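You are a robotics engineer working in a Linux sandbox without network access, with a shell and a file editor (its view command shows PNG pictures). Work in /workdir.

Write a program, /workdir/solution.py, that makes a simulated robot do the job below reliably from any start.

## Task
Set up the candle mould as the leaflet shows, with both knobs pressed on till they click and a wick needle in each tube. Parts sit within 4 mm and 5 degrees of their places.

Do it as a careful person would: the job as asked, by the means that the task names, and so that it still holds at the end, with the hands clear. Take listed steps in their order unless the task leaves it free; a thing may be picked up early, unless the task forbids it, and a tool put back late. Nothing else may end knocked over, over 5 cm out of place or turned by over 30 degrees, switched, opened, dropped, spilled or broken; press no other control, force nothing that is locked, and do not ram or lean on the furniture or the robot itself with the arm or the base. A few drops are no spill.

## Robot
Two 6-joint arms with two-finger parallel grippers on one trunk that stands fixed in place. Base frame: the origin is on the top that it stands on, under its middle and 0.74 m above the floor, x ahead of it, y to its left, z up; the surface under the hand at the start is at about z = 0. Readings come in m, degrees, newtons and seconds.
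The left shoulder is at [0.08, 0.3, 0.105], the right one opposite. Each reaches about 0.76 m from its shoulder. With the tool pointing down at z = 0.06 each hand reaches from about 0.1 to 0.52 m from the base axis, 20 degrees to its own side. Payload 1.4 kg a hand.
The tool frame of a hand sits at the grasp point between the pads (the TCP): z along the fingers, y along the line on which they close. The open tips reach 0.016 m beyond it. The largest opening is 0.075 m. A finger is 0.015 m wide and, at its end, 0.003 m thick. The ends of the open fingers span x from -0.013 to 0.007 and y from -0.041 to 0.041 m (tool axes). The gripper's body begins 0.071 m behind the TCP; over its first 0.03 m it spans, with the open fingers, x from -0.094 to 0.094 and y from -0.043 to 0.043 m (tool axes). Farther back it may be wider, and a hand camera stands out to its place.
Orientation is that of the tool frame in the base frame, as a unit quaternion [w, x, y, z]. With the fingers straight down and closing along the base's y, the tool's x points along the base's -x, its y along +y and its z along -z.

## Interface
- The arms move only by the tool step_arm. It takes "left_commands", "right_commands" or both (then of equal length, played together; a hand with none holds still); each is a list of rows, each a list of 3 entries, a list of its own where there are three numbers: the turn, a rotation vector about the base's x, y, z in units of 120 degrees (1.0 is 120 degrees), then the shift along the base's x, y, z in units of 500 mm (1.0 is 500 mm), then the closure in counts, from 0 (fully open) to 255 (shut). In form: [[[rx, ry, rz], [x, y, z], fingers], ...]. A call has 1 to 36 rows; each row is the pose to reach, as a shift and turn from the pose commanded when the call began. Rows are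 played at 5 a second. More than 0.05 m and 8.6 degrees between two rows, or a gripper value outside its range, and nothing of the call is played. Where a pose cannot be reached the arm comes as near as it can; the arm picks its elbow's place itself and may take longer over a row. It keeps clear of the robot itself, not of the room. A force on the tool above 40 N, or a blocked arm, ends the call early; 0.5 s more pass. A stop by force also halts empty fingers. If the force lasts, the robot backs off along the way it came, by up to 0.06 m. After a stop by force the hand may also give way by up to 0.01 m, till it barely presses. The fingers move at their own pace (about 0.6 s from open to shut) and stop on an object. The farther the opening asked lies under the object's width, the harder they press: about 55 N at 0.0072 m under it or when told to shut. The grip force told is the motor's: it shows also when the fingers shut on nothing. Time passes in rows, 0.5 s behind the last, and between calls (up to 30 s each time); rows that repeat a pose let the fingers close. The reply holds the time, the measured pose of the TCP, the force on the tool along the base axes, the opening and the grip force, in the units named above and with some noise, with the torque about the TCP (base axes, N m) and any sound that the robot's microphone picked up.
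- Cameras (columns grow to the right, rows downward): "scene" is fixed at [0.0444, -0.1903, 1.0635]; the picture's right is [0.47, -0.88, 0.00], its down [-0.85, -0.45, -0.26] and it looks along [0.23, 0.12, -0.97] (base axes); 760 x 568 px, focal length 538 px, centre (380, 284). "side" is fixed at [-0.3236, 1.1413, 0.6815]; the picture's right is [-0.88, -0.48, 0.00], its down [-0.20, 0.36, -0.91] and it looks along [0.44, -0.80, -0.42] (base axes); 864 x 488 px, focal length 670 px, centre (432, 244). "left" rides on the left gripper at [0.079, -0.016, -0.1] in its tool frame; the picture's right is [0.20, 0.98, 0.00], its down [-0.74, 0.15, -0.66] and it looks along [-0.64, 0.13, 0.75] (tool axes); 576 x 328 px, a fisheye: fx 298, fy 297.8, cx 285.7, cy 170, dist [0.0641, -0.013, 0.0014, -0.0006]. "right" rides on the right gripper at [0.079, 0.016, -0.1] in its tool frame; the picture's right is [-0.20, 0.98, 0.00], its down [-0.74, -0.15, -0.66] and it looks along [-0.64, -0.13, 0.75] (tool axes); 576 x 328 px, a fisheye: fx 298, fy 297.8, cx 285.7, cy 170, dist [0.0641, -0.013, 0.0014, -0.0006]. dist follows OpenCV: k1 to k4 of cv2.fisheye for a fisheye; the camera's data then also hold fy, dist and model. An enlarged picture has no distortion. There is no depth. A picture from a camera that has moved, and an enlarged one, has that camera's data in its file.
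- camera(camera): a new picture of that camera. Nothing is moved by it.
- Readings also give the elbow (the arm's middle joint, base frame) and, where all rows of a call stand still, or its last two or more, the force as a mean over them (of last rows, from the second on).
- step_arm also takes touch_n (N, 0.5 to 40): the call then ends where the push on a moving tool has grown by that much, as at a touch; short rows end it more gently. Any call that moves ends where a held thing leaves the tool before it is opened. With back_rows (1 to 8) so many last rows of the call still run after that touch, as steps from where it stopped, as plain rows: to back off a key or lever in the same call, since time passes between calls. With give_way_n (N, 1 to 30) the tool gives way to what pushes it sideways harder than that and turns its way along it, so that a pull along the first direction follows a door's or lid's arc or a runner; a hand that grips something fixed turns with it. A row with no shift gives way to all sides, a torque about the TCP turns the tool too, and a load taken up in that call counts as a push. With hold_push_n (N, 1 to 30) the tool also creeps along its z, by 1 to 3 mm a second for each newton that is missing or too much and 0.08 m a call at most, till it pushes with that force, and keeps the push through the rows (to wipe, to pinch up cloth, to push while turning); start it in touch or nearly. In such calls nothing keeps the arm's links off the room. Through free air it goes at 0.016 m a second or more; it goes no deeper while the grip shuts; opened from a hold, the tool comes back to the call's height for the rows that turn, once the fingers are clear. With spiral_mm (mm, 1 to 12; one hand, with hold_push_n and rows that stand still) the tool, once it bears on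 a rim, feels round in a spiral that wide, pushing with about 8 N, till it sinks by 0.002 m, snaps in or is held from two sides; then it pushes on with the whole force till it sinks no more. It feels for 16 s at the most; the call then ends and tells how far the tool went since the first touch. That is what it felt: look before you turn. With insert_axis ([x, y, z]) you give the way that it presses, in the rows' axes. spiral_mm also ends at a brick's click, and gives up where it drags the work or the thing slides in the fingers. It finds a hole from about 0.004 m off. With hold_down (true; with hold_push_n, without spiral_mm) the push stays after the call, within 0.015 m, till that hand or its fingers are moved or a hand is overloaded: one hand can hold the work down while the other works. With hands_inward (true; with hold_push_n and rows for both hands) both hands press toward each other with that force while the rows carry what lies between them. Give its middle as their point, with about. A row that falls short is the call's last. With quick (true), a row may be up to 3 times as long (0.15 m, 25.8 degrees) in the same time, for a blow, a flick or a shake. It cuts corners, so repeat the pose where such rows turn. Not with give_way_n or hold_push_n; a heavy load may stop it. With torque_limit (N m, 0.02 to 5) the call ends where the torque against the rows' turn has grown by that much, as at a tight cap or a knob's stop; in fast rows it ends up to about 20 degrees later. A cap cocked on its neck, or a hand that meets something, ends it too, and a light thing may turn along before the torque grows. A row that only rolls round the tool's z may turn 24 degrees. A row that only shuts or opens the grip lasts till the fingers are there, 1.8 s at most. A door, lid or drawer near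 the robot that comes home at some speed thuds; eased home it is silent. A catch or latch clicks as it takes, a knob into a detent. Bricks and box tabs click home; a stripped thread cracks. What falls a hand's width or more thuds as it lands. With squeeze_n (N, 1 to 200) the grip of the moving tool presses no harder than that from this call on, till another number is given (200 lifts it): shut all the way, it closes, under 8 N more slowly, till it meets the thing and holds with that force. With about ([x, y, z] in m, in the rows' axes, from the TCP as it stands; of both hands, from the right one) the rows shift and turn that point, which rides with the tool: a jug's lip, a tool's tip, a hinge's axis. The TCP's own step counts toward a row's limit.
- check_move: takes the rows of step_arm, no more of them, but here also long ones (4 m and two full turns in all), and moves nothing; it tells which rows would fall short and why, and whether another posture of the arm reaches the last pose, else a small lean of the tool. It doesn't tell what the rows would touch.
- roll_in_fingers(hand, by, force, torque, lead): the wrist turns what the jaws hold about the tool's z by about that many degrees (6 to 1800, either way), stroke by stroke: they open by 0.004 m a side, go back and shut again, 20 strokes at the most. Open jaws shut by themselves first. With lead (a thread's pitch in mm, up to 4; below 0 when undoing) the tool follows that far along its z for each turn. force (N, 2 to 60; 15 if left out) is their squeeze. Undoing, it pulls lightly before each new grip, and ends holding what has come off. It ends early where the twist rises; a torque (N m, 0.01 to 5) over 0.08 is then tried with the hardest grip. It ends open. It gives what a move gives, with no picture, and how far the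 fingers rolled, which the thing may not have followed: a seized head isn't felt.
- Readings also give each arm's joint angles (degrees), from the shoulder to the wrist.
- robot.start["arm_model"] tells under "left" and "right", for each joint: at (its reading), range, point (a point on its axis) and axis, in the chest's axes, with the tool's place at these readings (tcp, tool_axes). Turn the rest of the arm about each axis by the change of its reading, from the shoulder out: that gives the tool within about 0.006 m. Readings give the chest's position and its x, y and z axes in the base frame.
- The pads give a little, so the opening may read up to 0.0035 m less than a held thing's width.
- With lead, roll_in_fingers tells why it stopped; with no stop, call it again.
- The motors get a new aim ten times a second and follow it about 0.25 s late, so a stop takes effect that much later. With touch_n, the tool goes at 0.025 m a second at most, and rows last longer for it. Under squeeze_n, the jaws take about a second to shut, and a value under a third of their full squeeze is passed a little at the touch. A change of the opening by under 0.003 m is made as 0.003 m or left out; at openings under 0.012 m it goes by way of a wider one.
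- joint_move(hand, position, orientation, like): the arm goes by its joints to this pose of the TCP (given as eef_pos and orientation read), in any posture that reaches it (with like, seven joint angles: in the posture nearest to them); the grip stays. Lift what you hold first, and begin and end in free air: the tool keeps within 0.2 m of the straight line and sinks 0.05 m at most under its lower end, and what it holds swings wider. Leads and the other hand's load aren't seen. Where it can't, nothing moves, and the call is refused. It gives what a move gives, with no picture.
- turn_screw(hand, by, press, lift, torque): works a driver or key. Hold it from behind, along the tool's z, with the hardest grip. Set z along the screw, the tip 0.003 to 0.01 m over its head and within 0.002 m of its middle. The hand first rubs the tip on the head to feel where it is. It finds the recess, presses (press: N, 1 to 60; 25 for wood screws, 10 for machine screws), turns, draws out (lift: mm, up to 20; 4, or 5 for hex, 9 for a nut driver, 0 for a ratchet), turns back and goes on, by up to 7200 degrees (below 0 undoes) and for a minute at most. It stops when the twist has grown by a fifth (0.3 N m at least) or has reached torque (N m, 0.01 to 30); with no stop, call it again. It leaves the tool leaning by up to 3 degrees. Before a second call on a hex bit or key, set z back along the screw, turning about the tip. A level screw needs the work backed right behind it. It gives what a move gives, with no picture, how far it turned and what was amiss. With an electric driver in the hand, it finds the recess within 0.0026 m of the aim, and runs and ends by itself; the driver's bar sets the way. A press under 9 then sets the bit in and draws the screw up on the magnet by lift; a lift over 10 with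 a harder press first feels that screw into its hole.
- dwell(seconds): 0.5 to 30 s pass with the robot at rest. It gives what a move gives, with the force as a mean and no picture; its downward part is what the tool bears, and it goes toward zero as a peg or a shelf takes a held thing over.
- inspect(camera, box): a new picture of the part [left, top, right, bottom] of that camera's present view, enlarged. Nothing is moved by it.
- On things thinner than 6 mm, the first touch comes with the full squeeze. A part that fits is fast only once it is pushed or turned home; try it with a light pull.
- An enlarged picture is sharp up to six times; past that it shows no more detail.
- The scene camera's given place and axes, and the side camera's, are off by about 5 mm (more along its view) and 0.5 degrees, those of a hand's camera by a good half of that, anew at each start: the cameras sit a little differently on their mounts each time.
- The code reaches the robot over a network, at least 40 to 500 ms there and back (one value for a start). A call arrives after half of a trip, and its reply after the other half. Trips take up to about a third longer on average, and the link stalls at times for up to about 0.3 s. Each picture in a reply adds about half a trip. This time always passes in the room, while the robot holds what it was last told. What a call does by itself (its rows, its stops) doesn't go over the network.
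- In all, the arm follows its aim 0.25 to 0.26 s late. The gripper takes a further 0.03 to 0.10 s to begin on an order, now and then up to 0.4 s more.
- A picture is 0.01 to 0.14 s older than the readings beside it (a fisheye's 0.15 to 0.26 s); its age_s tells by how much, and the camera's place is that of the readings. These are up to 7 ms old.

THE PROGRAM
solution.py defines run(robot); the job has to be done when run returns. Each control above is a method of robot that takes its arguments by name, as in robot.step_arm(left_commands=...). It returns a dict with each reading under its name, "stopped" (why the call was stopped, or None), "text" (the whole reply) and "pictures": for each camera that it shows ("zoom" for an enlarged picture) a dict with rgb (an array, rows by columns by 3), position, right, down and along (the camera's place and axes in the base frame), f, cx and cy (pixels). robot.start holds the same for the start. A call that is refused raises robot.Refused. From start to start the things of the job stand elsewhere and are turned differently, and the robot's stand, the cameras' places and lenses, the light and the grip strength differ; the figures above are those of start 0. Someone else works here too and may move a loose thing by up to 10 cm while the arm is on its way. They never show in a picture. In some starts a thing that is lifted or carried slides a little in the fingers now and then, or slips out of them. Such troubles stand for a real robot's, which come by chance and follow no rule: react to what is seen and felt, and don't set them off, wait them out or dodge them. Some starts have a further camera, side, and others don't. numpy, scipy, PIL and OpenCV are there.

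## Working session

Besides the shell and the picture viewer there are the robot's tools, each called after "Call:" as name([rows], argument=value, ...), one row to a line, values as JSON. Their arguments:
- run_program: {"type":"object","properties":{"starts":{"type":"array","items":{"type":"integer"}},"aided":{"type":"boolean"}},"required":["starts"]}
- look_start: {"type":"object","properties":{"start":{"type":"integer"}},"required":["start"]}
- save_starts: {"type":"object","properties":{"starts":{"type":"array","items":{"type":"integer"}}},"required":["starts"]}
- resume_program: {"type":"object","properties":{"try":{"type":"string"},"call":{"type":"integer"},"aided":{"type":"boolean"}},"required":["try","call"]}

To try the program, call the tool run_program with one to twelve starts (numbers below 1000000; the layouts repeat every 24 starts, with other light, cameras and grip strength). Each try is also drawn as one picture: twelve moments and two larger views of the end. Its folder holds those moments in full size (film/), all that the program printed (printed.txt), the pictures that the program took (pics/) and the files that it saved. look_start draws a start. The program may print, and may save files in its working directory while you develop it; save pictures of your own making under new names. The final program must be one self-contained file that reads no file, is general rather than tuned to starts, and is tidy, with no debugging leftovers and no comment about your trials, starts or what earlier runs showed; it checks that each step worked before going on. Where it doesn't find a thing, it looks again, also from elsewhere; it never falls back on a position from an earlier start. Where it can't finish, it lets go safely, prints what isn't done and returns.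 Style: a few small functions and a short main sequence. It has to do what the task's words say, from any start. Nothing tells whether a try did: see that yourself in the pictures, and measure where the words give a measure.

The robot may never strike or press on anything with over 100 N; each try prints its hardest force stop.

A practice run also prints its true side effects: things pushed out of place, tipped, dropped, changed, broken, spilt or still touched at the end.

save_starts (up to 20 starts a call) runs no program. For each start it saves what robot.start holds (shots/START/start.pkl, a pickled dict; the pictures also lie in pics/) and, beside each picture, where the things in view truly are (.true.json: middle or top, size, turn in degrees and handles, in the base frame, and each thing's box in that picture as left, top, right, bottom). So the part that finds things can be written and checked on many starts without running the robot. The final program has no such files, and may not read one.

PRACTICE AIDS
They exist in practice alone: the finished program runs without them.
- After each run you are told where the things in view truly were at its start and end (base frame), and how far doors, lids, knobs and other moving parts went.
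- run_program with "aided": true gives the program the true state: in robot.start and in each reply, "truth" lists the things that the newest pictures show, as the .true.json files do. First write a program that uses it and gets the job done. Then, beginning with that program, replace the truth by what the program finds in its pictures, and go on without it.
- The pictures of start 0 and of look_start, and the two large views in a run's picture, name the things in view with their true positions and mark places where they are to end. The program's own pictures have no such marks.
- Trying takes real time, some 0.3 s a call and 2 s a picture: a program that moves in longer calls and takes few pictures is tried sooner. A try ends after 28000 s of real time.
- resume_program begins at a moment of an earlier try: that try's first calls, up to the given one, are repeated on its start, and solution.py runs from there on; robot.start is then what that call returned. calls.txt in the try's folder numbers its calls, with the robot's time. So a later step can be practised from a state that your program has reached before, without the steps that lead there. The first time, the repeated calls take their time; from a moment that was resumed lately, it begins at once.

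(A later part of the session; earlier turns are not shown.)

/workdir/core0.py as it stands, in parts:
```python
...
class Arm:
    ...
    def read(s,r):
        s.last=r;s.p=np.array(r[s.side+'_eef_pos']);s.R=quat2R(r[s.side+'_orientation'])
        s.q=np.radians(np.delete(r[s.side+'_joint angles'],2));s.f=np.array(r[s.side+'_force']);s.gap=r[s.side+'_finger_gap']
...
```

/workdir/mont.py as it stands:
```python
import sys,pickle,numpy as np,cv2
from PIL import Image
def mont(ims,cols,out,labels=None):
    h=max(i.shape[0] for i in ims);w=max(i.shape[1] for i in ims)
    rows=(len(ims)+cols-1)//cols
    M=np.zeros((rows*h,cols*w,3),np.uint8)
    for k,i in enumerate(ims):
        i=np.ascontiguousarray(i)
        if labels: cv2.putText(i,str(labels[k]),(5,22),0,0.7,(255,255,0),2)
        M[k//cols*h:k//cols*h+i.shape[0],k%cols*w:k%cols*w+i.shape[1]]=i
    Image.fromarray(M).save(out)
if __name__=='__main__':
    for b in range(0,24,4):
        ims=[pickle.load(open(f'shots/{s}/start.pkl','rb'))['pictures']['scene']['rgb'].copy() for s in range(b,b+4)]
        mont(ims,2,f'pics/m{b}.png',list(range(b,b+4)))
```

View /workdir/pics/a.png

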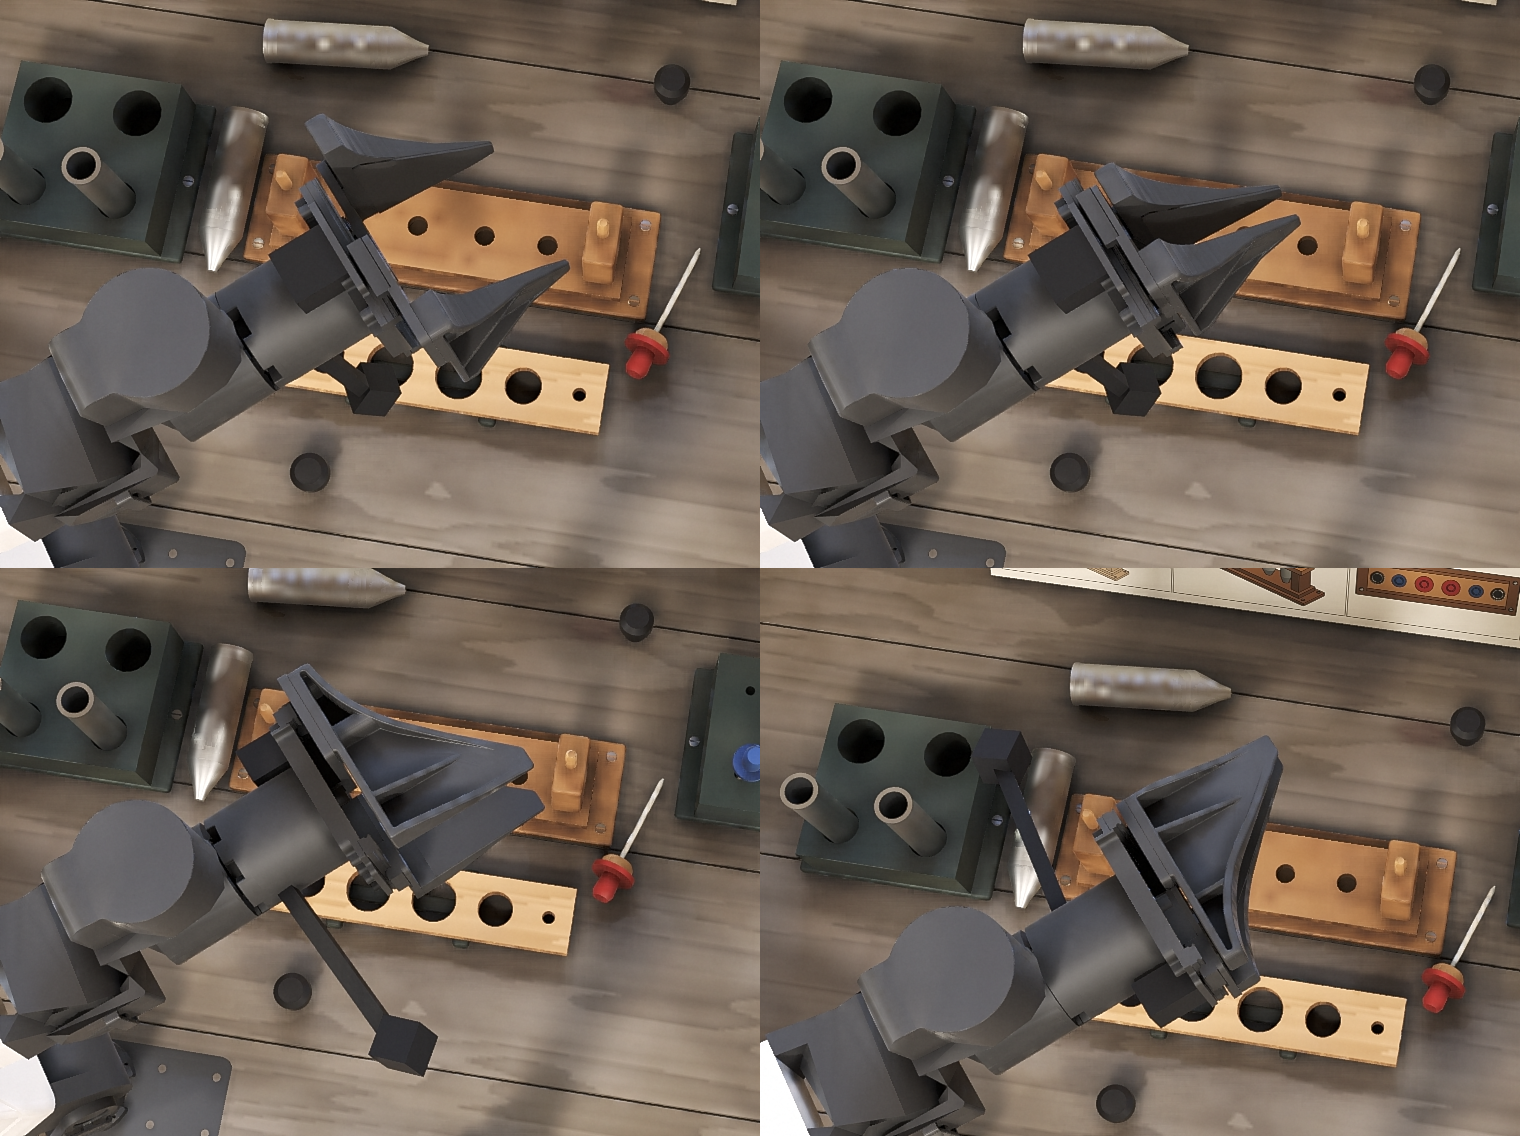

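View /workdir/pics/b.png

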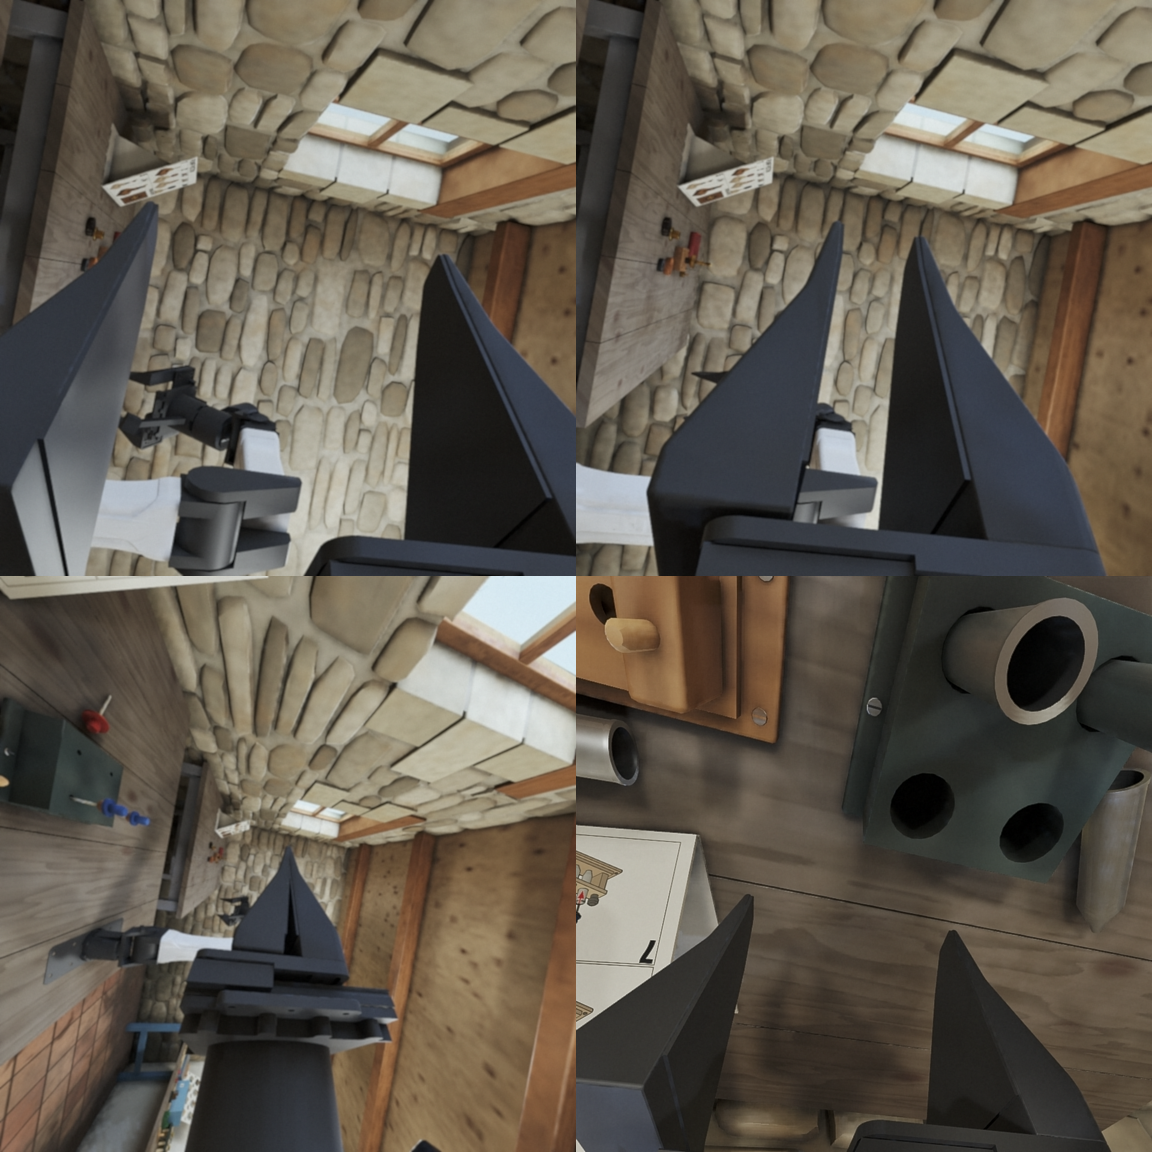

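```bash
cd /workdir; cat > t.py <<'E'
import pickle,glob,numpy as np
from scipy.optimize import least_squares
from scipy.spatial.transform import Rotation as Rot
np.set_printoptions(precision=1,suppress=True,linewidth=200)
log=pickle.load(open(sorted(glob.glob('runs/*/exp2.pkl'))[-1],'rb'))
S=[l for l in log if l[0]=='scene'];Z=[l for l in log if l[0]=='zoom']
def back(l,uv,ax,val):
    c=l[1];d=(uv[0]-c['cx'])/c['f']*c['right']+(uv[1]-c['cy'])/c['f']*c['down']+c['along']
    o=(c['position']-l[2])@l[3];d=d@l[3];return (o+d*(val/1000-o[ax])/d[ax])*1000
for i in (0,2,5): print(i,(S[i][1]['position']-S[i][2])@S[i][3]*1000,S[i][5])
l=S[2];print('roll90')
for n,uv,y in (('tipA',(522,745),-39),('tipB',(533,765),-39),('tipC',(529,769),-39),('baseIn',(395,843),-66),('baseOut',(279,680),-66),('baseOut2',(306,664),-40),('curve',(345,705),-40),('curve2',(400,725),-40),('curve3',(460,735),-40),('tip2A',(533,789),39),('tip2B',(545,807),39),('base2',(415,895),39),('railA',(272,728),-45),('railB',(375,893),-45),('motor',(238,758),0),('motor2',(252,785),0),('cylA',(205,815),0),('cylB',(258,913),0),('arm0',(287,895),-5),('arm1',(382,1025),-16),('cam',(403,1045),-16),('camA',(422,1076),-16),('camB',(369,1045),-16),('camC',(438,1034),-16),('wrA',(135,800),-40),('wrB',(175,962),0),('wrC',(52,870),0)):
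    print(n,back(l,(uv[0],uv[1]-568),1,y))
l=S[0];print('roll0')
for n,uv,x in (('tipL',(492,146),-10),('tipR',(567,263),-10),('baseL',(306,125),-85),('baseL2',(320,114),-85),('baseL3',(333,165),-85),('baseR',(412,305),-85),('baseR2',(440,350),-85),('baseR3',(466,380),-10),('railL',(307,180),-70),('railR',(415,350),-70),('motor',(268,256),-85),('motor2',(303,310),-85),('wr',(135,268),-85),('wr2',(170,370),-85),('wr3',(190,440),-30),('wr4',(52,340),-85)):
    print(n,back(l,uv,0,x))
print('hand');l=Z[0];print((l[1]['position']-l[2])@l[3]*1000,np.array([l[1][k] for k in('right','down','along')])@l[3]*1000)
for n,uv,y in (('tipL',(156,204),-37.5),('L1',(158,222),-37.5),('L2',(130,360),-37.5),('L3',(90,540),-37.5),('Lpad',(42,440),-37.5),('Lpad2',(100,315),-37.5),('tipR',(439,256),37.5),('R1',(425,290),37.5),('R2',(414,380),37.5),('R3',(406,535),37.5),('Rpad',(548,500),37.5),('Rpad2',(490,370),37.5)): print(n,back(l,uv,1,y))
l=Z[3]
for n,uv,y in (('tipL',(842,224),-9.4),('L2',(808,460),-9.4),('tipR',(915,238),9.4),('R1',(904,270),9.4),('R3',(883,530),9.4),('Rpad',(968,482),9.4)): print(n,back(l,(uv[0]-576,uv[1]),1,y))
for n,uv,z in (('Lout',(650,490),-66),('Lout1',(668,438),-55),('Lout2',(803,290),-10),('Rout',(1055,440),-55),('Rout2',(955,315),-10),('Rout3',(1097,550),-70),('tipL',(834,222),16),('tipR',(924,237),16)): print(n,back(l,(uv[0]-576,uv[1]),2,z))
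E
python3 t.py
```

```text
0 [-793.7 -220.7  -86.9] 0.0749
2 [ 172.3 -750.8  -85.5] 0.0749
5 [-265.4  749.7  -85.3] 0.0165
roll90
tipA [-11.7 -39.    8. ]
tipB [  0.1 -39.    7.3]
tipC [  0.8 -39.    4.5]
baseIn [  5.2 -66.  -72.4]
baseOut [-95.3 -66.  -79.9]
baseOut2 [-105.8  -40.   -63.8]
curve [-76.3 -40.  -57.6]
curve2 [-52.6 -40.  -39.2]
curve3 [-32.3 -40.  -16. ]
tip2A [-7.  39.  10.3]
tip2B [ 5.3 39.  10.6]
base2 [ 10.4  39.  -75.6]
railA [-83.2 -45.  -95. ]
railB [ 16.6 -45.  -92.7]
motor [ -94.4    0.  -119. ]
motor2 [ -77.5    0.  -119.7]
cylA [ -76.1    0.  -148.6]
cylB [ -15.9    0.  -150. ]
arm0 [ -15.    -5.  -132.3]
arm1 [  69.7  -16.  -123.2]
cam [  83.7  -16.  -119.2]
camA [ 101.6  -16.  -118.8]
camB [  74.9  -16.  -133.6]
camC [  88.1  -16.  -101.7]
wrA [ -87.9  -40.  -171.4]
wrB [ -15.8    0.  -198.5]
wrC [ -91.7    0.  -230.4]
roll0
tipL [-10.   35.8   8.3]
tipR [-10.  -40.3   9.2]
baseL [-85.   67.3 -72.4]
baseL2 [-85.   68.7 -63.9]
baseL3 [-85.   42.7 -71.1]
baseR [-85.  -37.2 -72.9]
baseR2 [-85.  -62.7 -72.4]
baseR3 [-10.  -66.6 -67.3]
railL [-70.   48.1 -85.4]
railR [-70.  -53.2 -82.3]
motor [ -85.    19.  -119.5]
motor2 [ -85.   -12.7 -117.9]
wr [ -85.    46.6 -176.1]
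wr2 [ -85.    -5.6 -184.6]
wr3 [ -30.   -25.5 -200.1]
wr4 [ -85.    35.7 -225.3]
hand
[ 78.7 -16.2 -99.3] [[ 204.4  978.8   -0.7]
 [-738.5  153.7 -656.5]
 [-642.5  134.7  754.4]]
tipL [ -0.9 -37.5  25.7]
L1 [ -9.9 -37.5  30.4]
L2 [-32.3 -37.5  -4.7]
L3 [-51.7 -37.5 -45. ]
Lpad [ 10.9 -37.5 -58.1]
Lpad2 [  8.  -37.5 -29.2]
tipR [10.3 37.5  7.2]
R1 [-0.1 37.5  5.7]
R2 [-17.1  37.5 -11.5]
R3 [-38.5  37.5 -42.8]
Rpad [ 14.2  37.5 -60.7]
Rpad2 [ 12.7  37.5 -33.4]
tipL [ 24.   -9.4 -13.3]
L2 [ -4.5  -9.4 -48.4]
tipR [14.1  9.4  1.6]
R1 [3.9 9.4 2.1]
R3 [-25.4   9.4 -50.1]
Rpad [ 21.5   9.4 -64.9]
Lout [ 13.2 -30.6 -66. ]
Lout1 [  8.  -31.7 -55. ]
Lout2 [  2.6 -14.7 -10. ]
Rout [ 19.4  25.6 -55. ]
Rout2 [  2.2  21.7 -10. ]
Rout3 [ 17.   28.2 -70. ]
tipL [ 5.4 -9.3 16. ]
tipR [ 5.7 15.4 16. ]
```

```bash
cd /workdir; mkdir -p src; cat > src/a_geometry.py <<'E'
"""Sets up the candle mould: rack plate, two knobs, four tubes, four wick needles.

Lengths are in mm and poses are 4 x 4 matrices in the base frame. Each thing is a list of boxes and
cones; these shapes are fitted to the edges in the pictures and are the obstacles for the planner.
"""
import cv2
import numpy as np
from scipy.spatial.transform import Rotation

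X, Y, Z = np.eye(3)


# ---------------------------------------------------------------- poses

def pose(place=(0, 0, 0), axes=np.eye(3)):
    place, axes = np.asarray(place, float), np.asarray(axes, float)
    result = np.zeros(np.broadcast_shapes(place.shape[:-1], axes.shape[:-2]) + (4, 4))
    result[..., :3, :3], result[..., :3, 3], result[..., 3, 3] = axes, place, 1
    return result


def shift(x=0, y=0, z=0):
    return pose(np.stack(np.broadcast_arrays(x, y, z), -1))


def turn(axis, degrees):
    angle = np.radians(degrees)
    i, j = (axis + 1) % 3, (axis + 2) % 3
    result = np.tile(np.eye(4), np.shape(angle) + (1, 1))
    result[..., i, i] = result[..., j, j] = np.cos(angle)
    result[..., j, i], result[..., i, j] = np.sin(angle), -np.sin(angle)
    return result


def inverse(frame):
    axes = np.swapaxes(frame[..., :3, :3], -1, -2)
    return pose(-(axes @ frame[..., :3, 3:])[..., 0], axes)


def apply(frame, points):
    return np.asarray(points, float) @ np.swapaxes(frame[..., :3, :3], -1, -2) + (
        frame[..., :3, 3] if np.ndim(points) == 1 else frame[..., None, :3, 3])


def length(vectors):
    return np.linalg.norm(vectors, axis=-1)


def unit(vectors):
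    return vectors / (length(vectors)[..., None] + 1e-12)


def twisted(frame, twist, pivot):
    """The frame, turned about the pivot by twist[3:] (radians) and shifted by twist[:3]."""
    spin = Rotation.from_rotvec(twist[3:]).as_matrix()
    return pose(pivot + twist[:3] - spin @ pivot, spin) @ frame


def twist_between(start, end):
    spin = Rotation.from_matrix(end[:3, :3] @ start[:3, :3].T).as_rotvec()
    return np.r_[end[:3, 3] - start[:3, 3], spin]


def along(direction, place):
    """A pose whose z is the direction, with its y level."""
    z = unit(np.asarray(direction, float))
    y = unit(np.cross(Z, z)) if abs(z[2]) < 0.99999 else Y
    return pose(place, np.c_[np.cross(y, z), y, z])


# ---------------------------------------------------------------- shapes

TABLE, WOOD, PALE, GREEN, BLACK, HOLE, BORE, RED, BLUE, WHITE, CORK, STEEL, UNKNOWN = range(13)
COLOURS = np.array([[108, 95, 85], [175, 115, 68], [235, 190, 130], [55, 64, 58], [42, 40, 40], [22, 18, 15],
                    [70, 50, 35], [170, 45, 42], [60, 92, 180], [220, 215, 200], [170, 120, 75],
                    [135, 130, 122], [50, 50, 55]], float)


def box(x, y, z0, z1, half_x, half_y, colour):
    return [[0, x, y, z0, z1, half_x, half_y, colour]]


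def lathe(profile, colour, x=0, y=0):
    """Cones round an upright axis, through the given (height, radius) pairs."""
    return [[1, x, y, z0, z1, r0, r1, colour] for (z0, r0), (z1, r1) in zip(profile, profile[1:]) if z1 > z0]


def discs(places, z, radius, colour):
    return [row for x, y in places for row in lathe([(z - 0.2, radius), (z + 0.2, radius)], colour, x, y)]


def tube_shape(radius):
    return np.array(lathe([(0, 3), (TUBE_CONE, radius - 0.4), (118, radius - 0.4)], STEEL)
                    + discs([(0, 0)], 118, radius - 3, HOLE))


def needle_shape(radius, colour):
    return np.array(lathe([(0, 0.8), (5, 2), (75, 2)], WHITE)
                    + lathe([(75, radius - 8), (79, radius - 4.5), (83, radius - 4.5)], CORK)
                    + lathe([(83, radius), (87, radius), (87, 7.5), (104, 7.5), (108, 6)], colour))


TUBE_CONE = 30
PEG_Y, THICK_Y, SLIM_Y = 108, 24, 69.5
POST_TOP, PEG_TOP, PLATE_TOP, TUBE_FOOT = 74, 99, 86, 8
BASE = np.array(
    box(0, 0, 0, 9, 38, 144, WOOD) + box(0, 0, 9, 20, 30, 126, WOOD)
    + discs([(0, y) for y in (-SLIM_Y, -THICK_Y, THICK_Y, SLIM_Y)], 20, 7, HOLE)
    + [row for y in (-PEG_Y, PEG_Y) for row in box(0, y, 20, POST_TOP, 21.5, 10.5, WOOD)
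       + lathe([(POST_TOP, 3.6), (PEG_TOP - 4, 3.6), (PEG_TOP, 2.3)], PALE, 0, y)])
HOLDER = box(0, 0, 0, 8, 58, 72, GREEN) + box(0, 0, 8, 50, 58, 58, GREEN)
TUBE_HOLDER = np.array(HOLDER + discs([(32, -32), (32, 32)], 50, 17, HOLE)
                       + discs([(-32, -32), (-32, 32)], 50, 13.5, HOLE))
NEEDLE_HOLDER = np.array(HOLDER + discs([(x, y) for x in (-32, 32) for y in (-32, 32)], 50, 3.3, HOLE))
REST = np.array(box(0, -46, 0, 12, 33, 6, GREEN) + box(0, 46, 0, 12, 33, 6, GREEN) + box(0, 0, 0, 5, 7, 40, GREEN))
SHAPES = {
    'plate': np.array(box(0, 0, 0, 12, 24, 125, PALE) + discs([(0, -PEG_Y), (0, PEG_Y)], 12, 4.7, BORE)
                      + discs([(0, -THICK_Y), (0, THICK_Y)], 12, 16.5, BORE)
                      + discs([(0, -SLIM_Y), (0, SLIM_Y)], 12, 13, BORE)),
    'knob': np.array(lathe([(0, 8.5), (14, 8.5), (14, 13), (25, 13), (30, 8.7)], BLACK)),
    'thick tube': tube_shape(15.5),
    'slim tube': tube_shape(12),
    'red needle': needle_shape(16.5, RED),
    'blue needle': needle_shape(13, BLUE),
}


class Thing:
    def __init__(self, name, shape, frame):
        self.name, self.shape, self.frame = name, shape, frame

    def distance(self, points):
        """Signed distance of the points from the thing's surface."""
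        round_, x, y, z0, z1, a, b, _ = self.shape[self.shape[:, 4] - self.shape[:, 3] > 0.5].T.astype(np.float32)
        local = apply(inverse(self.frame), points).astype(np.float32)
        dx, dy, z = np.abs(local[..., :1] - x), np.abs(local[..., 1:2] - y), local[..., 2:]
        radial = np.hypot(dx, dy) - (a + (b - a) * np.clip((z - z0) / (z1 - z0), 0, 1))
        gaps = np.where(round_, radial, dx - a), np.where(round_, -1e3, dy - b), np.maximum(z0 - z, z - z1)
        outside = np.sqrt(sum(np.maximum(gap, 0) ** 2 for gap in gaps))
        return (outside + np.minimum(np.maximum(np.maximum(gaps[0], gaps[1]), gaps[2]), 0)).min(-1)

    def hit(self, eye, rays):
        """For each ray: the distance to the thing, the colour there and the upward part of the normal."""
        round_, x, y, z0, z1, a, b, colour = self.shape.T
        start, way = apply(inverse(self.frame), eye), rays @ self.frame[:3, :3] + 1e-9
        ox, oy, (dx, dy, dz) = start[0] - x, start[1] - y, way.T[..., None]
        slabs = np.array([np.sort([(low - o) / d, (high - o) / d], 0) for low, high, o, d in (
            (-a, a, ox, dx), (-b, b, oy, dy), (z0, z1, start[2], dz))])
        slope = (b - a) / (z1 - z0)
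        radius = a + slope * (start[2] - z0)
        qa = dx * dx + dy * dy - (slope * dz) ** 2 + 1e-12
        qb = ox * dx + oy * dy - radius * slope * dz
        root = qb * qb - qa * (ox * ox + oy * oy - radius * radius)
        enter, leave = ((-qb + sign * np.sqrt(np.maximum(root, 0))) / qa for sign in (-1, 1))
        widening = slope * dz > 0
        enter, leave = np.where((qa < 0) & ~widening, -1e9, enter), np.where((qa < 0) & widening, 1e9, leave)
        slabs[:2, 0] = np.where(round_, np.where(root < 0, 1e9, enter), slabs[:2, 0])
        slabs[:2, 1] = np.where(round_, leave, slabs[:2, 1])
        near, face = slabs[:, 0].max(0), slabs[:, 0].argmax(0)
        near[(near > slabs[:, 1].min(0)) | (near < 0)] = np.inf
        rows, first = np.arange(len(rays)), near.argmin(1)
        near, face = near[rows, first], face[rows, first]
        normal = -np.eye(3)[face] * np.sign(way)
        spot = start + way * np.minimum(near, 1e6)[:, None]
        outward = unit(np.c_[unit(spot[:, :2] - np.c_[x, y][first]), -slope[first]])
        normal = np.where(((round_[first] > 0) & (face < 2))[:, None], outward, normal)
        return near, colour[first].astype(int), normal @ self.frame[2, :3]

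    def outline(self, eye, spacing):
        """Points on the thing's edges and silhouettes as seen from the eye, and their tangents."""
        eye, points, tangents = apply(inverse(self.frame), eye), [], []

        def line(start, end):
            count = max(int(length(end - start) / spacing), 1)
            points.append(start + np.outer((np.arange(count) + 0.5) / count, end - start))
            tangents.append(np.tile(unit(end - start), (count, 1)))

        rings = set()
        for round_, x, y, z0, z1, a, b, _ in self.shape:
            if round_:
                rings |= {(x, y, z1, b), (x, y, z0 if z1 - z0 > 0.5 else z1, a)}
                ratio = (a + (b - a) * (eye[2] - z0) / (z1 - z0)) / (np.hypot(eye[0] - x, eye[1] - y) + 1e-9)
                for sign in (-1, 1) if abs(ratio) < 1 and z1 - z0 > 2 else ():
                    angle = np.arctan2(eye[1] - y, eye[0] - x) + sign * np.arccos(ratio)
                    side = np.array([np.cos(angle), np.sin(angle), 0])
                    line([x, y, z0] + a * side, [x, y, z1] + b * side)
                continue
            corners = np.array([[x - a, y - b, z0], [x + a, y - b, z0], [x + a, y + b, z0], [x - a, y + b, z0]])
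            for one, other in zip(corners, np.roll(corners, 1, 0)):
                rise = (z1 - z0) * Z
                for start, end in ((one, other), (one + rise, other + rise), (one, one + rise)):
                    line(start, end)
        for x, y, z, radius in sorted(rings):
            angle = np.linspace(0, 2 * np.pi, int(10 * radius / spacing) + 6, endpoint=False)
            points.append(np.c_[x + radius * np.cos(angle), y + radius * np.sin(angle), z + 0 * angle])
            tangents.append(np.c_[-np.sin(angle), np.cos(angle), 0 * angle])
        return apply(self.frame, np.vstack(points)), np.vstack(tangents) @ self.frame[:3, :3].T


def cast(things, eye, rays):
    """Distance, colour, shade and index of the first thing on each ray; the table's index is -1."""
    near = np.where(rays[:, 2] < -1e-6, -eye[2] / np.minimum(rays[:, 2], -1e-6), 1e6)
    colour, upward, which = np.full(len(rays), TABLE), np.ones(len(rays)), np.full(len(rays), -1)
    for index, thing in enumerate(things):
        middle, reach = bounds(thing)
        rows = np.flatnonzero(length(np.cross(rays, middle - eye)) < reach)
        if len(rows):
            distance, own, normal = thing.hit(eye, rays[rows])
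            first = distance < near[rows]
            rows = rows[first]
            near[rows], colour[rows], upward[rows], which[rows] = distance[first], own[first], normal[first], index
    return near, colour, 0.72 + 0.28 * upward, which


def bounds(thing):
    """Middle and radius of a ball round the thing."""
    round_, x, y, z0, z1, a, b, _ = thing.shape.T
    wide, deep = np.where(round_, np.maximum(a, b), a), np.where(round_, np.maximum(a, b), b)
    low = np.array([min(x - wide), min(y - deep), min(z0)])
    high = np.array([max(x + wide), max(y + deep), max(z1)])
    return apply(thing.frame, (low + high) / 2), length(high - low) / 2
E
cat > src/b_vision.py <<'E'


# ---------------------------------------------------------------- fitting shapes to pictures

class View:
    """An undistorted picture and the pose of its camera."""

    def __init__(self, picture):
        self.rgb, self.f = picture['rgb'], picture['f']
        self.centre = np.array([picture['cx'], picture['cy']]) - 0.5
        self.size = np.array(self.rgb.shape[1::-1])
        axes = np.array([picture[name] for name in ('right', 'down', 'along')]).T
        self.frame = pose(1000 * np.asarray(picture['position']), Rotation.from_matrix(axes).as_matrix())
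        self.tone = np.log(self.rgb.astype(np.float32) + 25)
        self.cache = {}

    @property
    def eye(self):
        return self.frame[:3, 3]

    def project(self, points):
        local = apply(inverse(self.frame), points)
        return self.centre + self.f * local[..., :2] / np.maximum(local[..., 2:], 1)

    def rays(self, pixels):
        return unit(np.c_[(pixels - self.centre) / self.f, np.ones(len(pixels))]) @ self.frame[:3, :3].T

    def shows(self, pixels, border=4):
        return ((pixels > border) & (pixels < self.size - 1 - border)).all(-1)

    def slopes(self, blur):
        """The picture's gradients along its columns and rows, as the height of the step that they stand for."""
        if blur not in self.cache:
            soft = cv2.GaussianBlur(self.tone, (0, 0), blur)
            self.cache[blur] = [cv2.Sobel(soft, -1, *order, scale=np.hypot(blur, 1) * 2.5 / 8)
                                for order in ((1, 0), (0, 1))]
        return self.cache[blur]


def sample(image, pixels):
    return cv2.remap(image, pixels.astype(np.float32), None, cv2.INTER_LINEAR)


class Edges:
    """The edges of some things that a view should show, each with the change of colour across it."""

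    def __init__(self, view, things, others, spacing):
        outlines = [thing.outline(view.eye, spacing) for thing in things]
        points, tangents = (np.vstack(part) for part in zip(*outlines))
        pixels = view.project(points)
        inside = view.shows(pixels) & ((points - view.eye) @ view.frame[:3, 2] > 25)
        points, tangents, pixels = points[inside], tangents[inside], pixels[inside]
        normals = unit(view.project(points + 0.1 * tangents) - pixels) @ [[0, 1], [-1, 0]]
        depth = length(points - view.eye)
        step = normals * np.maximum(1.2, 0.45 * view.f / depth)[:, None]
        rays = view.rays(np.vstack([pixels - step, pixels + step]))
        near, colour, shade, which = (part.reshape(2, -1) for part in cast(things + others, view.eye, rays))
        contrast = np.diff(np.log(COLOURS[colour] * shade[..., None] + 25), axis=0)[0]
        shiny = (colour == STEEL).any(0) & (colour != HOLE).all(0)
        clear = np.where(shiny, (colour[0] != colour[1]) | (abs(near[0] - near[1]) > 15), length(contrast) > 0.15)
        own = (which >= 0) & (which < len(things))
        keep = clear & (near.min(0) > depth - np.where(own.all(0), 5, 7)) & own.any(0) & (colour != UNKNOWN).all(0)
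        self.view, self.points, self.normals = view, points[keep], normals[keep].astype(np.float32)
        self.contrast, self.shiny = unit(contrast[keep]).astype(np.float32), shiny[keep]
        self.weight = np.where(shiny, 1, np.clip(length(contrast) / 0.6, 0.3, 1))[keep]

    def strength(self, pixels, blur):
        """How well the picture shows each edge at these pixels (trials by edges)."""
        across = sum(sample(slope, pixels) * self.normals[:, axis, None]
                     for axis, slope in enumerate(self.view.slopes(blur)))
        return np.where(self.shiny, length(across), (across * self.contrast).sum(-1))

    def motion(self, twists, pivot):
        """How each of the twists moves the edges in the picture."""
        moves = twists[:, None, :3] + np.cross(twists[:, None, 3:], self.points - pivot)
        return (self.view.project(self.points + moves * 0.01) - self.view.project(self.points)) / 0.01


def rough_search(edges, freedom, pivot, trials):
    """The mix of the freedom's twists that lays the edges best on the picture, by annealed sampling."""
    random = np.random.default_rng(0)
    pixels, motion = edges.view.project(edges.points), edges.motion(freedom, pivot)
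    sway = np.sqrt((motion ** 2).sum(-1).mean(-1))
    tries = random.normal(size=(trials, len(freedom))) * 1.2
    tries[0] = 0
    for blur in [size for size in (8, 5, 3, 2) if size < length(sway) / 2] + [1.2, 1.2]:
        moved = pixels + np.tensordot(tries, motion, 1)
        strength = edges.strength(moved, blur)
        score = strength / (abs(strength) + 0.25) @ edges.weight / edges.weight.sum() - 0.004 * (tries ** 2).sum(1)
        best = tries[np.argsort(-score)[:24]]
        spread = np.minimum(blur / (sway + 1e-9), 1) * random.choice([0.25, 0.6], (600, 1))
        tries = np.vstack([best, best[np.arange(600) ** 2 * 24 // 600 ** 2] + random.normal(size=spread.shape) * spread])
    return best[0]


def nearest_edges(edges, pixels, reach):
    """For each edge, the offset along its normal of the best step in the picture, and that step's height."""
    offsets = np.arange(-reach - 1, reach + 1.1, 0.5)
    strength = edges.strength(pixels + offsets[:, None, None] * edges.normals, 0.9)
    before, middle, after = strength[:-2], strength[1:-1], strength[2:]
    peaks = np.where((middle > before) & (middle >= after), np.maximum(middle, 0), 0)
    nearness = np.exp(-0.5 * (offsets[1:-1, None] / reach) ** 2)
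    best = (peaks / (peaks + 0.3) * nearness).argmax(0), np.arange(len(pixels))
    bend = np.minimum(before[best] - 2 * middle[best] + after[best], -1e-6)
    return offsets[1:-1][best[0]] + np.clip(0.25 * (before[best] - after[best]) / bend, -0.3, 0.3), peaks[best]


class Fit:
    """Moves some things together, by a mix of the freedom's twists, till their edges lie on the view's.

    motion is the move found, quality the share of edges that the picture bears out, seen the length of edge
    in view, and information the inverse covariance of the mix as the picture alone gives it.
    """

    def __init__(self, view, things, others, freedom, pivot, spacing=3, trials=2000):
        self.mix, self.information = np.zeros(len(freedom)), np.zeros((len(freedom),) * 2)
        self.motion, self.quality, self.seen = np.eye(4), 0, 0
        for stage, reaches in enumerate(([], [5, 3], [3, 2, 2, 1.5])):
            placed = [Thing(thing.name, thing.shape, self.motion @ thing.frame) for thing in things]
            self.edges = edges = Edges(view, placed, others, spacing * (1.6 if stage == 0 else 1))
            if len(edges.points) < 8:
                return
            if stage == 0 and trials:
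                self.mix = rough_search(edges, freedom, pivot, trials)
            start, pixels = self.mix, view.project(edges.points)
            motion = edges.motion(freedom, apply(self.motion, pivot))
            jacobian = (motion * edges.normals).sum(-1).T
            for reach in reaches:
                offset, height = nearest_edges(edges, pixels + np.tensordot(self.mix - start, motion, 1), reach)
                weight = edges.weight * height / (height + 0.15) / (1 + (2.5 * offset / reach) ** 2) ** 2
                self.information = jacobian.T * weight @ jacobian
                self.mix = self.mix + np.linalg.solve(self.information + np.eye(len(freedom)),
                                                      jacobian.T * weight @ offset - self.mix)
            self.motion = twisted(np.eye(4), self.mix @ freedom, pivot)
        self.found = (abs(offset) < 1.3) & (height > 0.1)
        self.quality, self.seen = np.average(self.found, weights=edges.weight), edges.weight.sum() * spacing


def freedom(place, degrees, axes=np.eye(3)):
    """Twists as large as the expected errors of a pose: shifts along the axes and turns about them."""
    sizes = np.r_[np.broadcast_to(place, 3), np.radians(np.broadcast_to(degrees, 3))]
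    return (np.kron(np.eye(2), axes.T) * sizes[:, None])[sizes > 0]
E
cat > dev.py <<'E'
import glob,pickle,sys,time,json
import numpy as np,cv2
from PIL import Image
from mont import mont
np.set_printoptions(precision=2,suppress=True,linewidth=200)
def load(g,upto='z'):
    for f in sorted(glob.glob('/workdir/src/[a-%s]_*.py'%upto)): exec(compile(open(f).read(),f,'exec'),g)
def draw(view,edges=None,found=None,scale=1,img=None):
    im=cv2.resize(view.rgb,None,fx=scale,fy=scale,interpolation=cv2.INTER_CUBIC) if img is None else img
    if edges is not None:
        for k,p in enumerate(view.project(edges.points)):
            c=(0,255,0) if found is None or found[k] else (255,0,255)
            cv2.circle(im,tuple(np.round(((p+0.5)*scale-0.5)*16).astype(int).tolist()),14,c,-1,cv2.LINE_AA,4)
    return im
E
cat > t.py <<'E'
from dev import *;load(globals())
B,T,log=pickle.load(open(glob.glob('runs/005_start3/*.pkl')[0],'rb'));e=pickle.load(open('cam3.pkl','rb'))
V=[View(l[2]) for l in log if l[0]=='zoom']
for i,v in enumerate(V):
    x=e[:6] if i<12 else e[6:];v.frame=twisted(v.frame,np.r_[x[3:]*1000,x[:3]],v.eye)
R=shift(329,100,0)
W=[Thing('base',BASE,R),Thing('th',TUBE_HOLDER,R@shift(11,260)),Thing('nh',NEEDLE_HOLDER,R@shift(49,-261)),Thing('rest',REST,R@shift(-101)),Thing('plate',SHAPES['plate'],shift(228,100,12)),Thing('k',SHAPES['knob'],shift(147,164)),Thing('s',SHAPES['slim tube'],shift(308,392,8)),Thing('s',SHAPES['slim tube'],shift(308,328,8))]
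for t in T:
    if t['name'][:3] in('red','thi'):
        ax=(turn(2,t['yaw'])@turn(0,t['tilt']))[:3,2];L=t['size'][2]*500
        print(t,ax)
E
python3 t.py
```

```text
{'name': 'thick mould tube', 'centre': [0.335, 0.262, 0.016], 'size': [0.031, 0.031, 0.118], 'yaw': 90.0, 'tilt': 90, 'foot_top_z': [-0.006, 0.037]} [ 1. -0.  0.]
{'name': 'red wick needle', 'centre': [0.299, -0.059, 0.011], 'size': [0.033, 0.033, 0.108], 'yaw': -110.0, 'tilt': 80, 'foot_top_z': [-0.018, 0.039]} [-0.93  0.34  0.17]
{'name': 'thick mould tube', 'centre': [0.458, 0.2, 0.016], 'size': [0.031, 0.031, 0.118], 'yaw': -175.0, 'tilt': 90, 'foot_top_z': [0.0, 0.031]} [-0.09  1.    0.  ]
{'name': 'red wick needle', 'centre': [0.52, -0.204, 0.011], 'size': [0.033, 0.033, 0.108], 'yaw': -116.0, 'tilt': 80, 'foot_top_z': [-0.018, 0.039]} [-0.89  0.43  0.17]
```

```bash
cd /workdir; cat >> dev.py <<'E'
KIND={'rack plate':'plate','black knob':'knob','thick mould tube':'thick tube','slim mould tube':'slim tube','red wick needle':'red needle','blue wick needle':'blue needle'}
def true_things(g,T):
    out=[]
    for t in T:
        if t['name'] not in KIND: continue
        n=KIND[t['name']];c=np.array(t['centre'])*1000
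        F=g['turn'](2,t['yaw']+90) if n=='plate' else g['turn'](2,t['yaw'])@g['turn'](0,t['tilt'])
        out.append(g['Thing'](n,g['SHAPES'][n],g['shift'](*c)@F@g['shift'](0,0,-t['size'][2]*500)))
    return out
def true_fix(g,T):
    sl=np.mean([t['centre'] for t in T if t['name'].startswith('slim')],0)*1000;R=g['shift'](sl[0]+21,sl[1]-260,0);Th=g['Thing'];sh=g['shift']
    return [Th('base',g['BASE'],R),Th('th',g['TUBE_HOLDER'],R@sh(11,260)),Th('nh',g['NEEDLE_HOLDER'],R@sh(49,-261)),Th('rest',g['REST'],R@sh(-101))]
E
cat > t.py <<'E'
from dev import *;load(globals())
B,T,log=pickle.load(open(glob.glob('runs/005_start3/*.pkl')[0],'rb'));e=pickle.load(open('cam3.pkl','rb'))
V=[View(l[2]) for l in log if l[0]=='zoom']
for i,v in enumerate(V):
    x=e[:6] if i<12 else e[6:];v.frame=twisted(v.frame,np.r_[x[3:]*1000,x[:3]],v.eye)
W=true_fix(globals(),T)+true_things(globals(),T)
ims=[]
for i in eval(sys.argv[1]):
    t=time.time();E=Edges(V[i],W,[],1.5);print(time.time()-t,len(E.points));ims.append(draw(V[i],E))
mont(ims,2,'pics/a.png')
E
python3 t.py 7,0,15,13
```

```text
0.03215456008911133 1950
0.02620410919189453 1749
0.04535627365112305 1329
0.07371902465820312 2757
```

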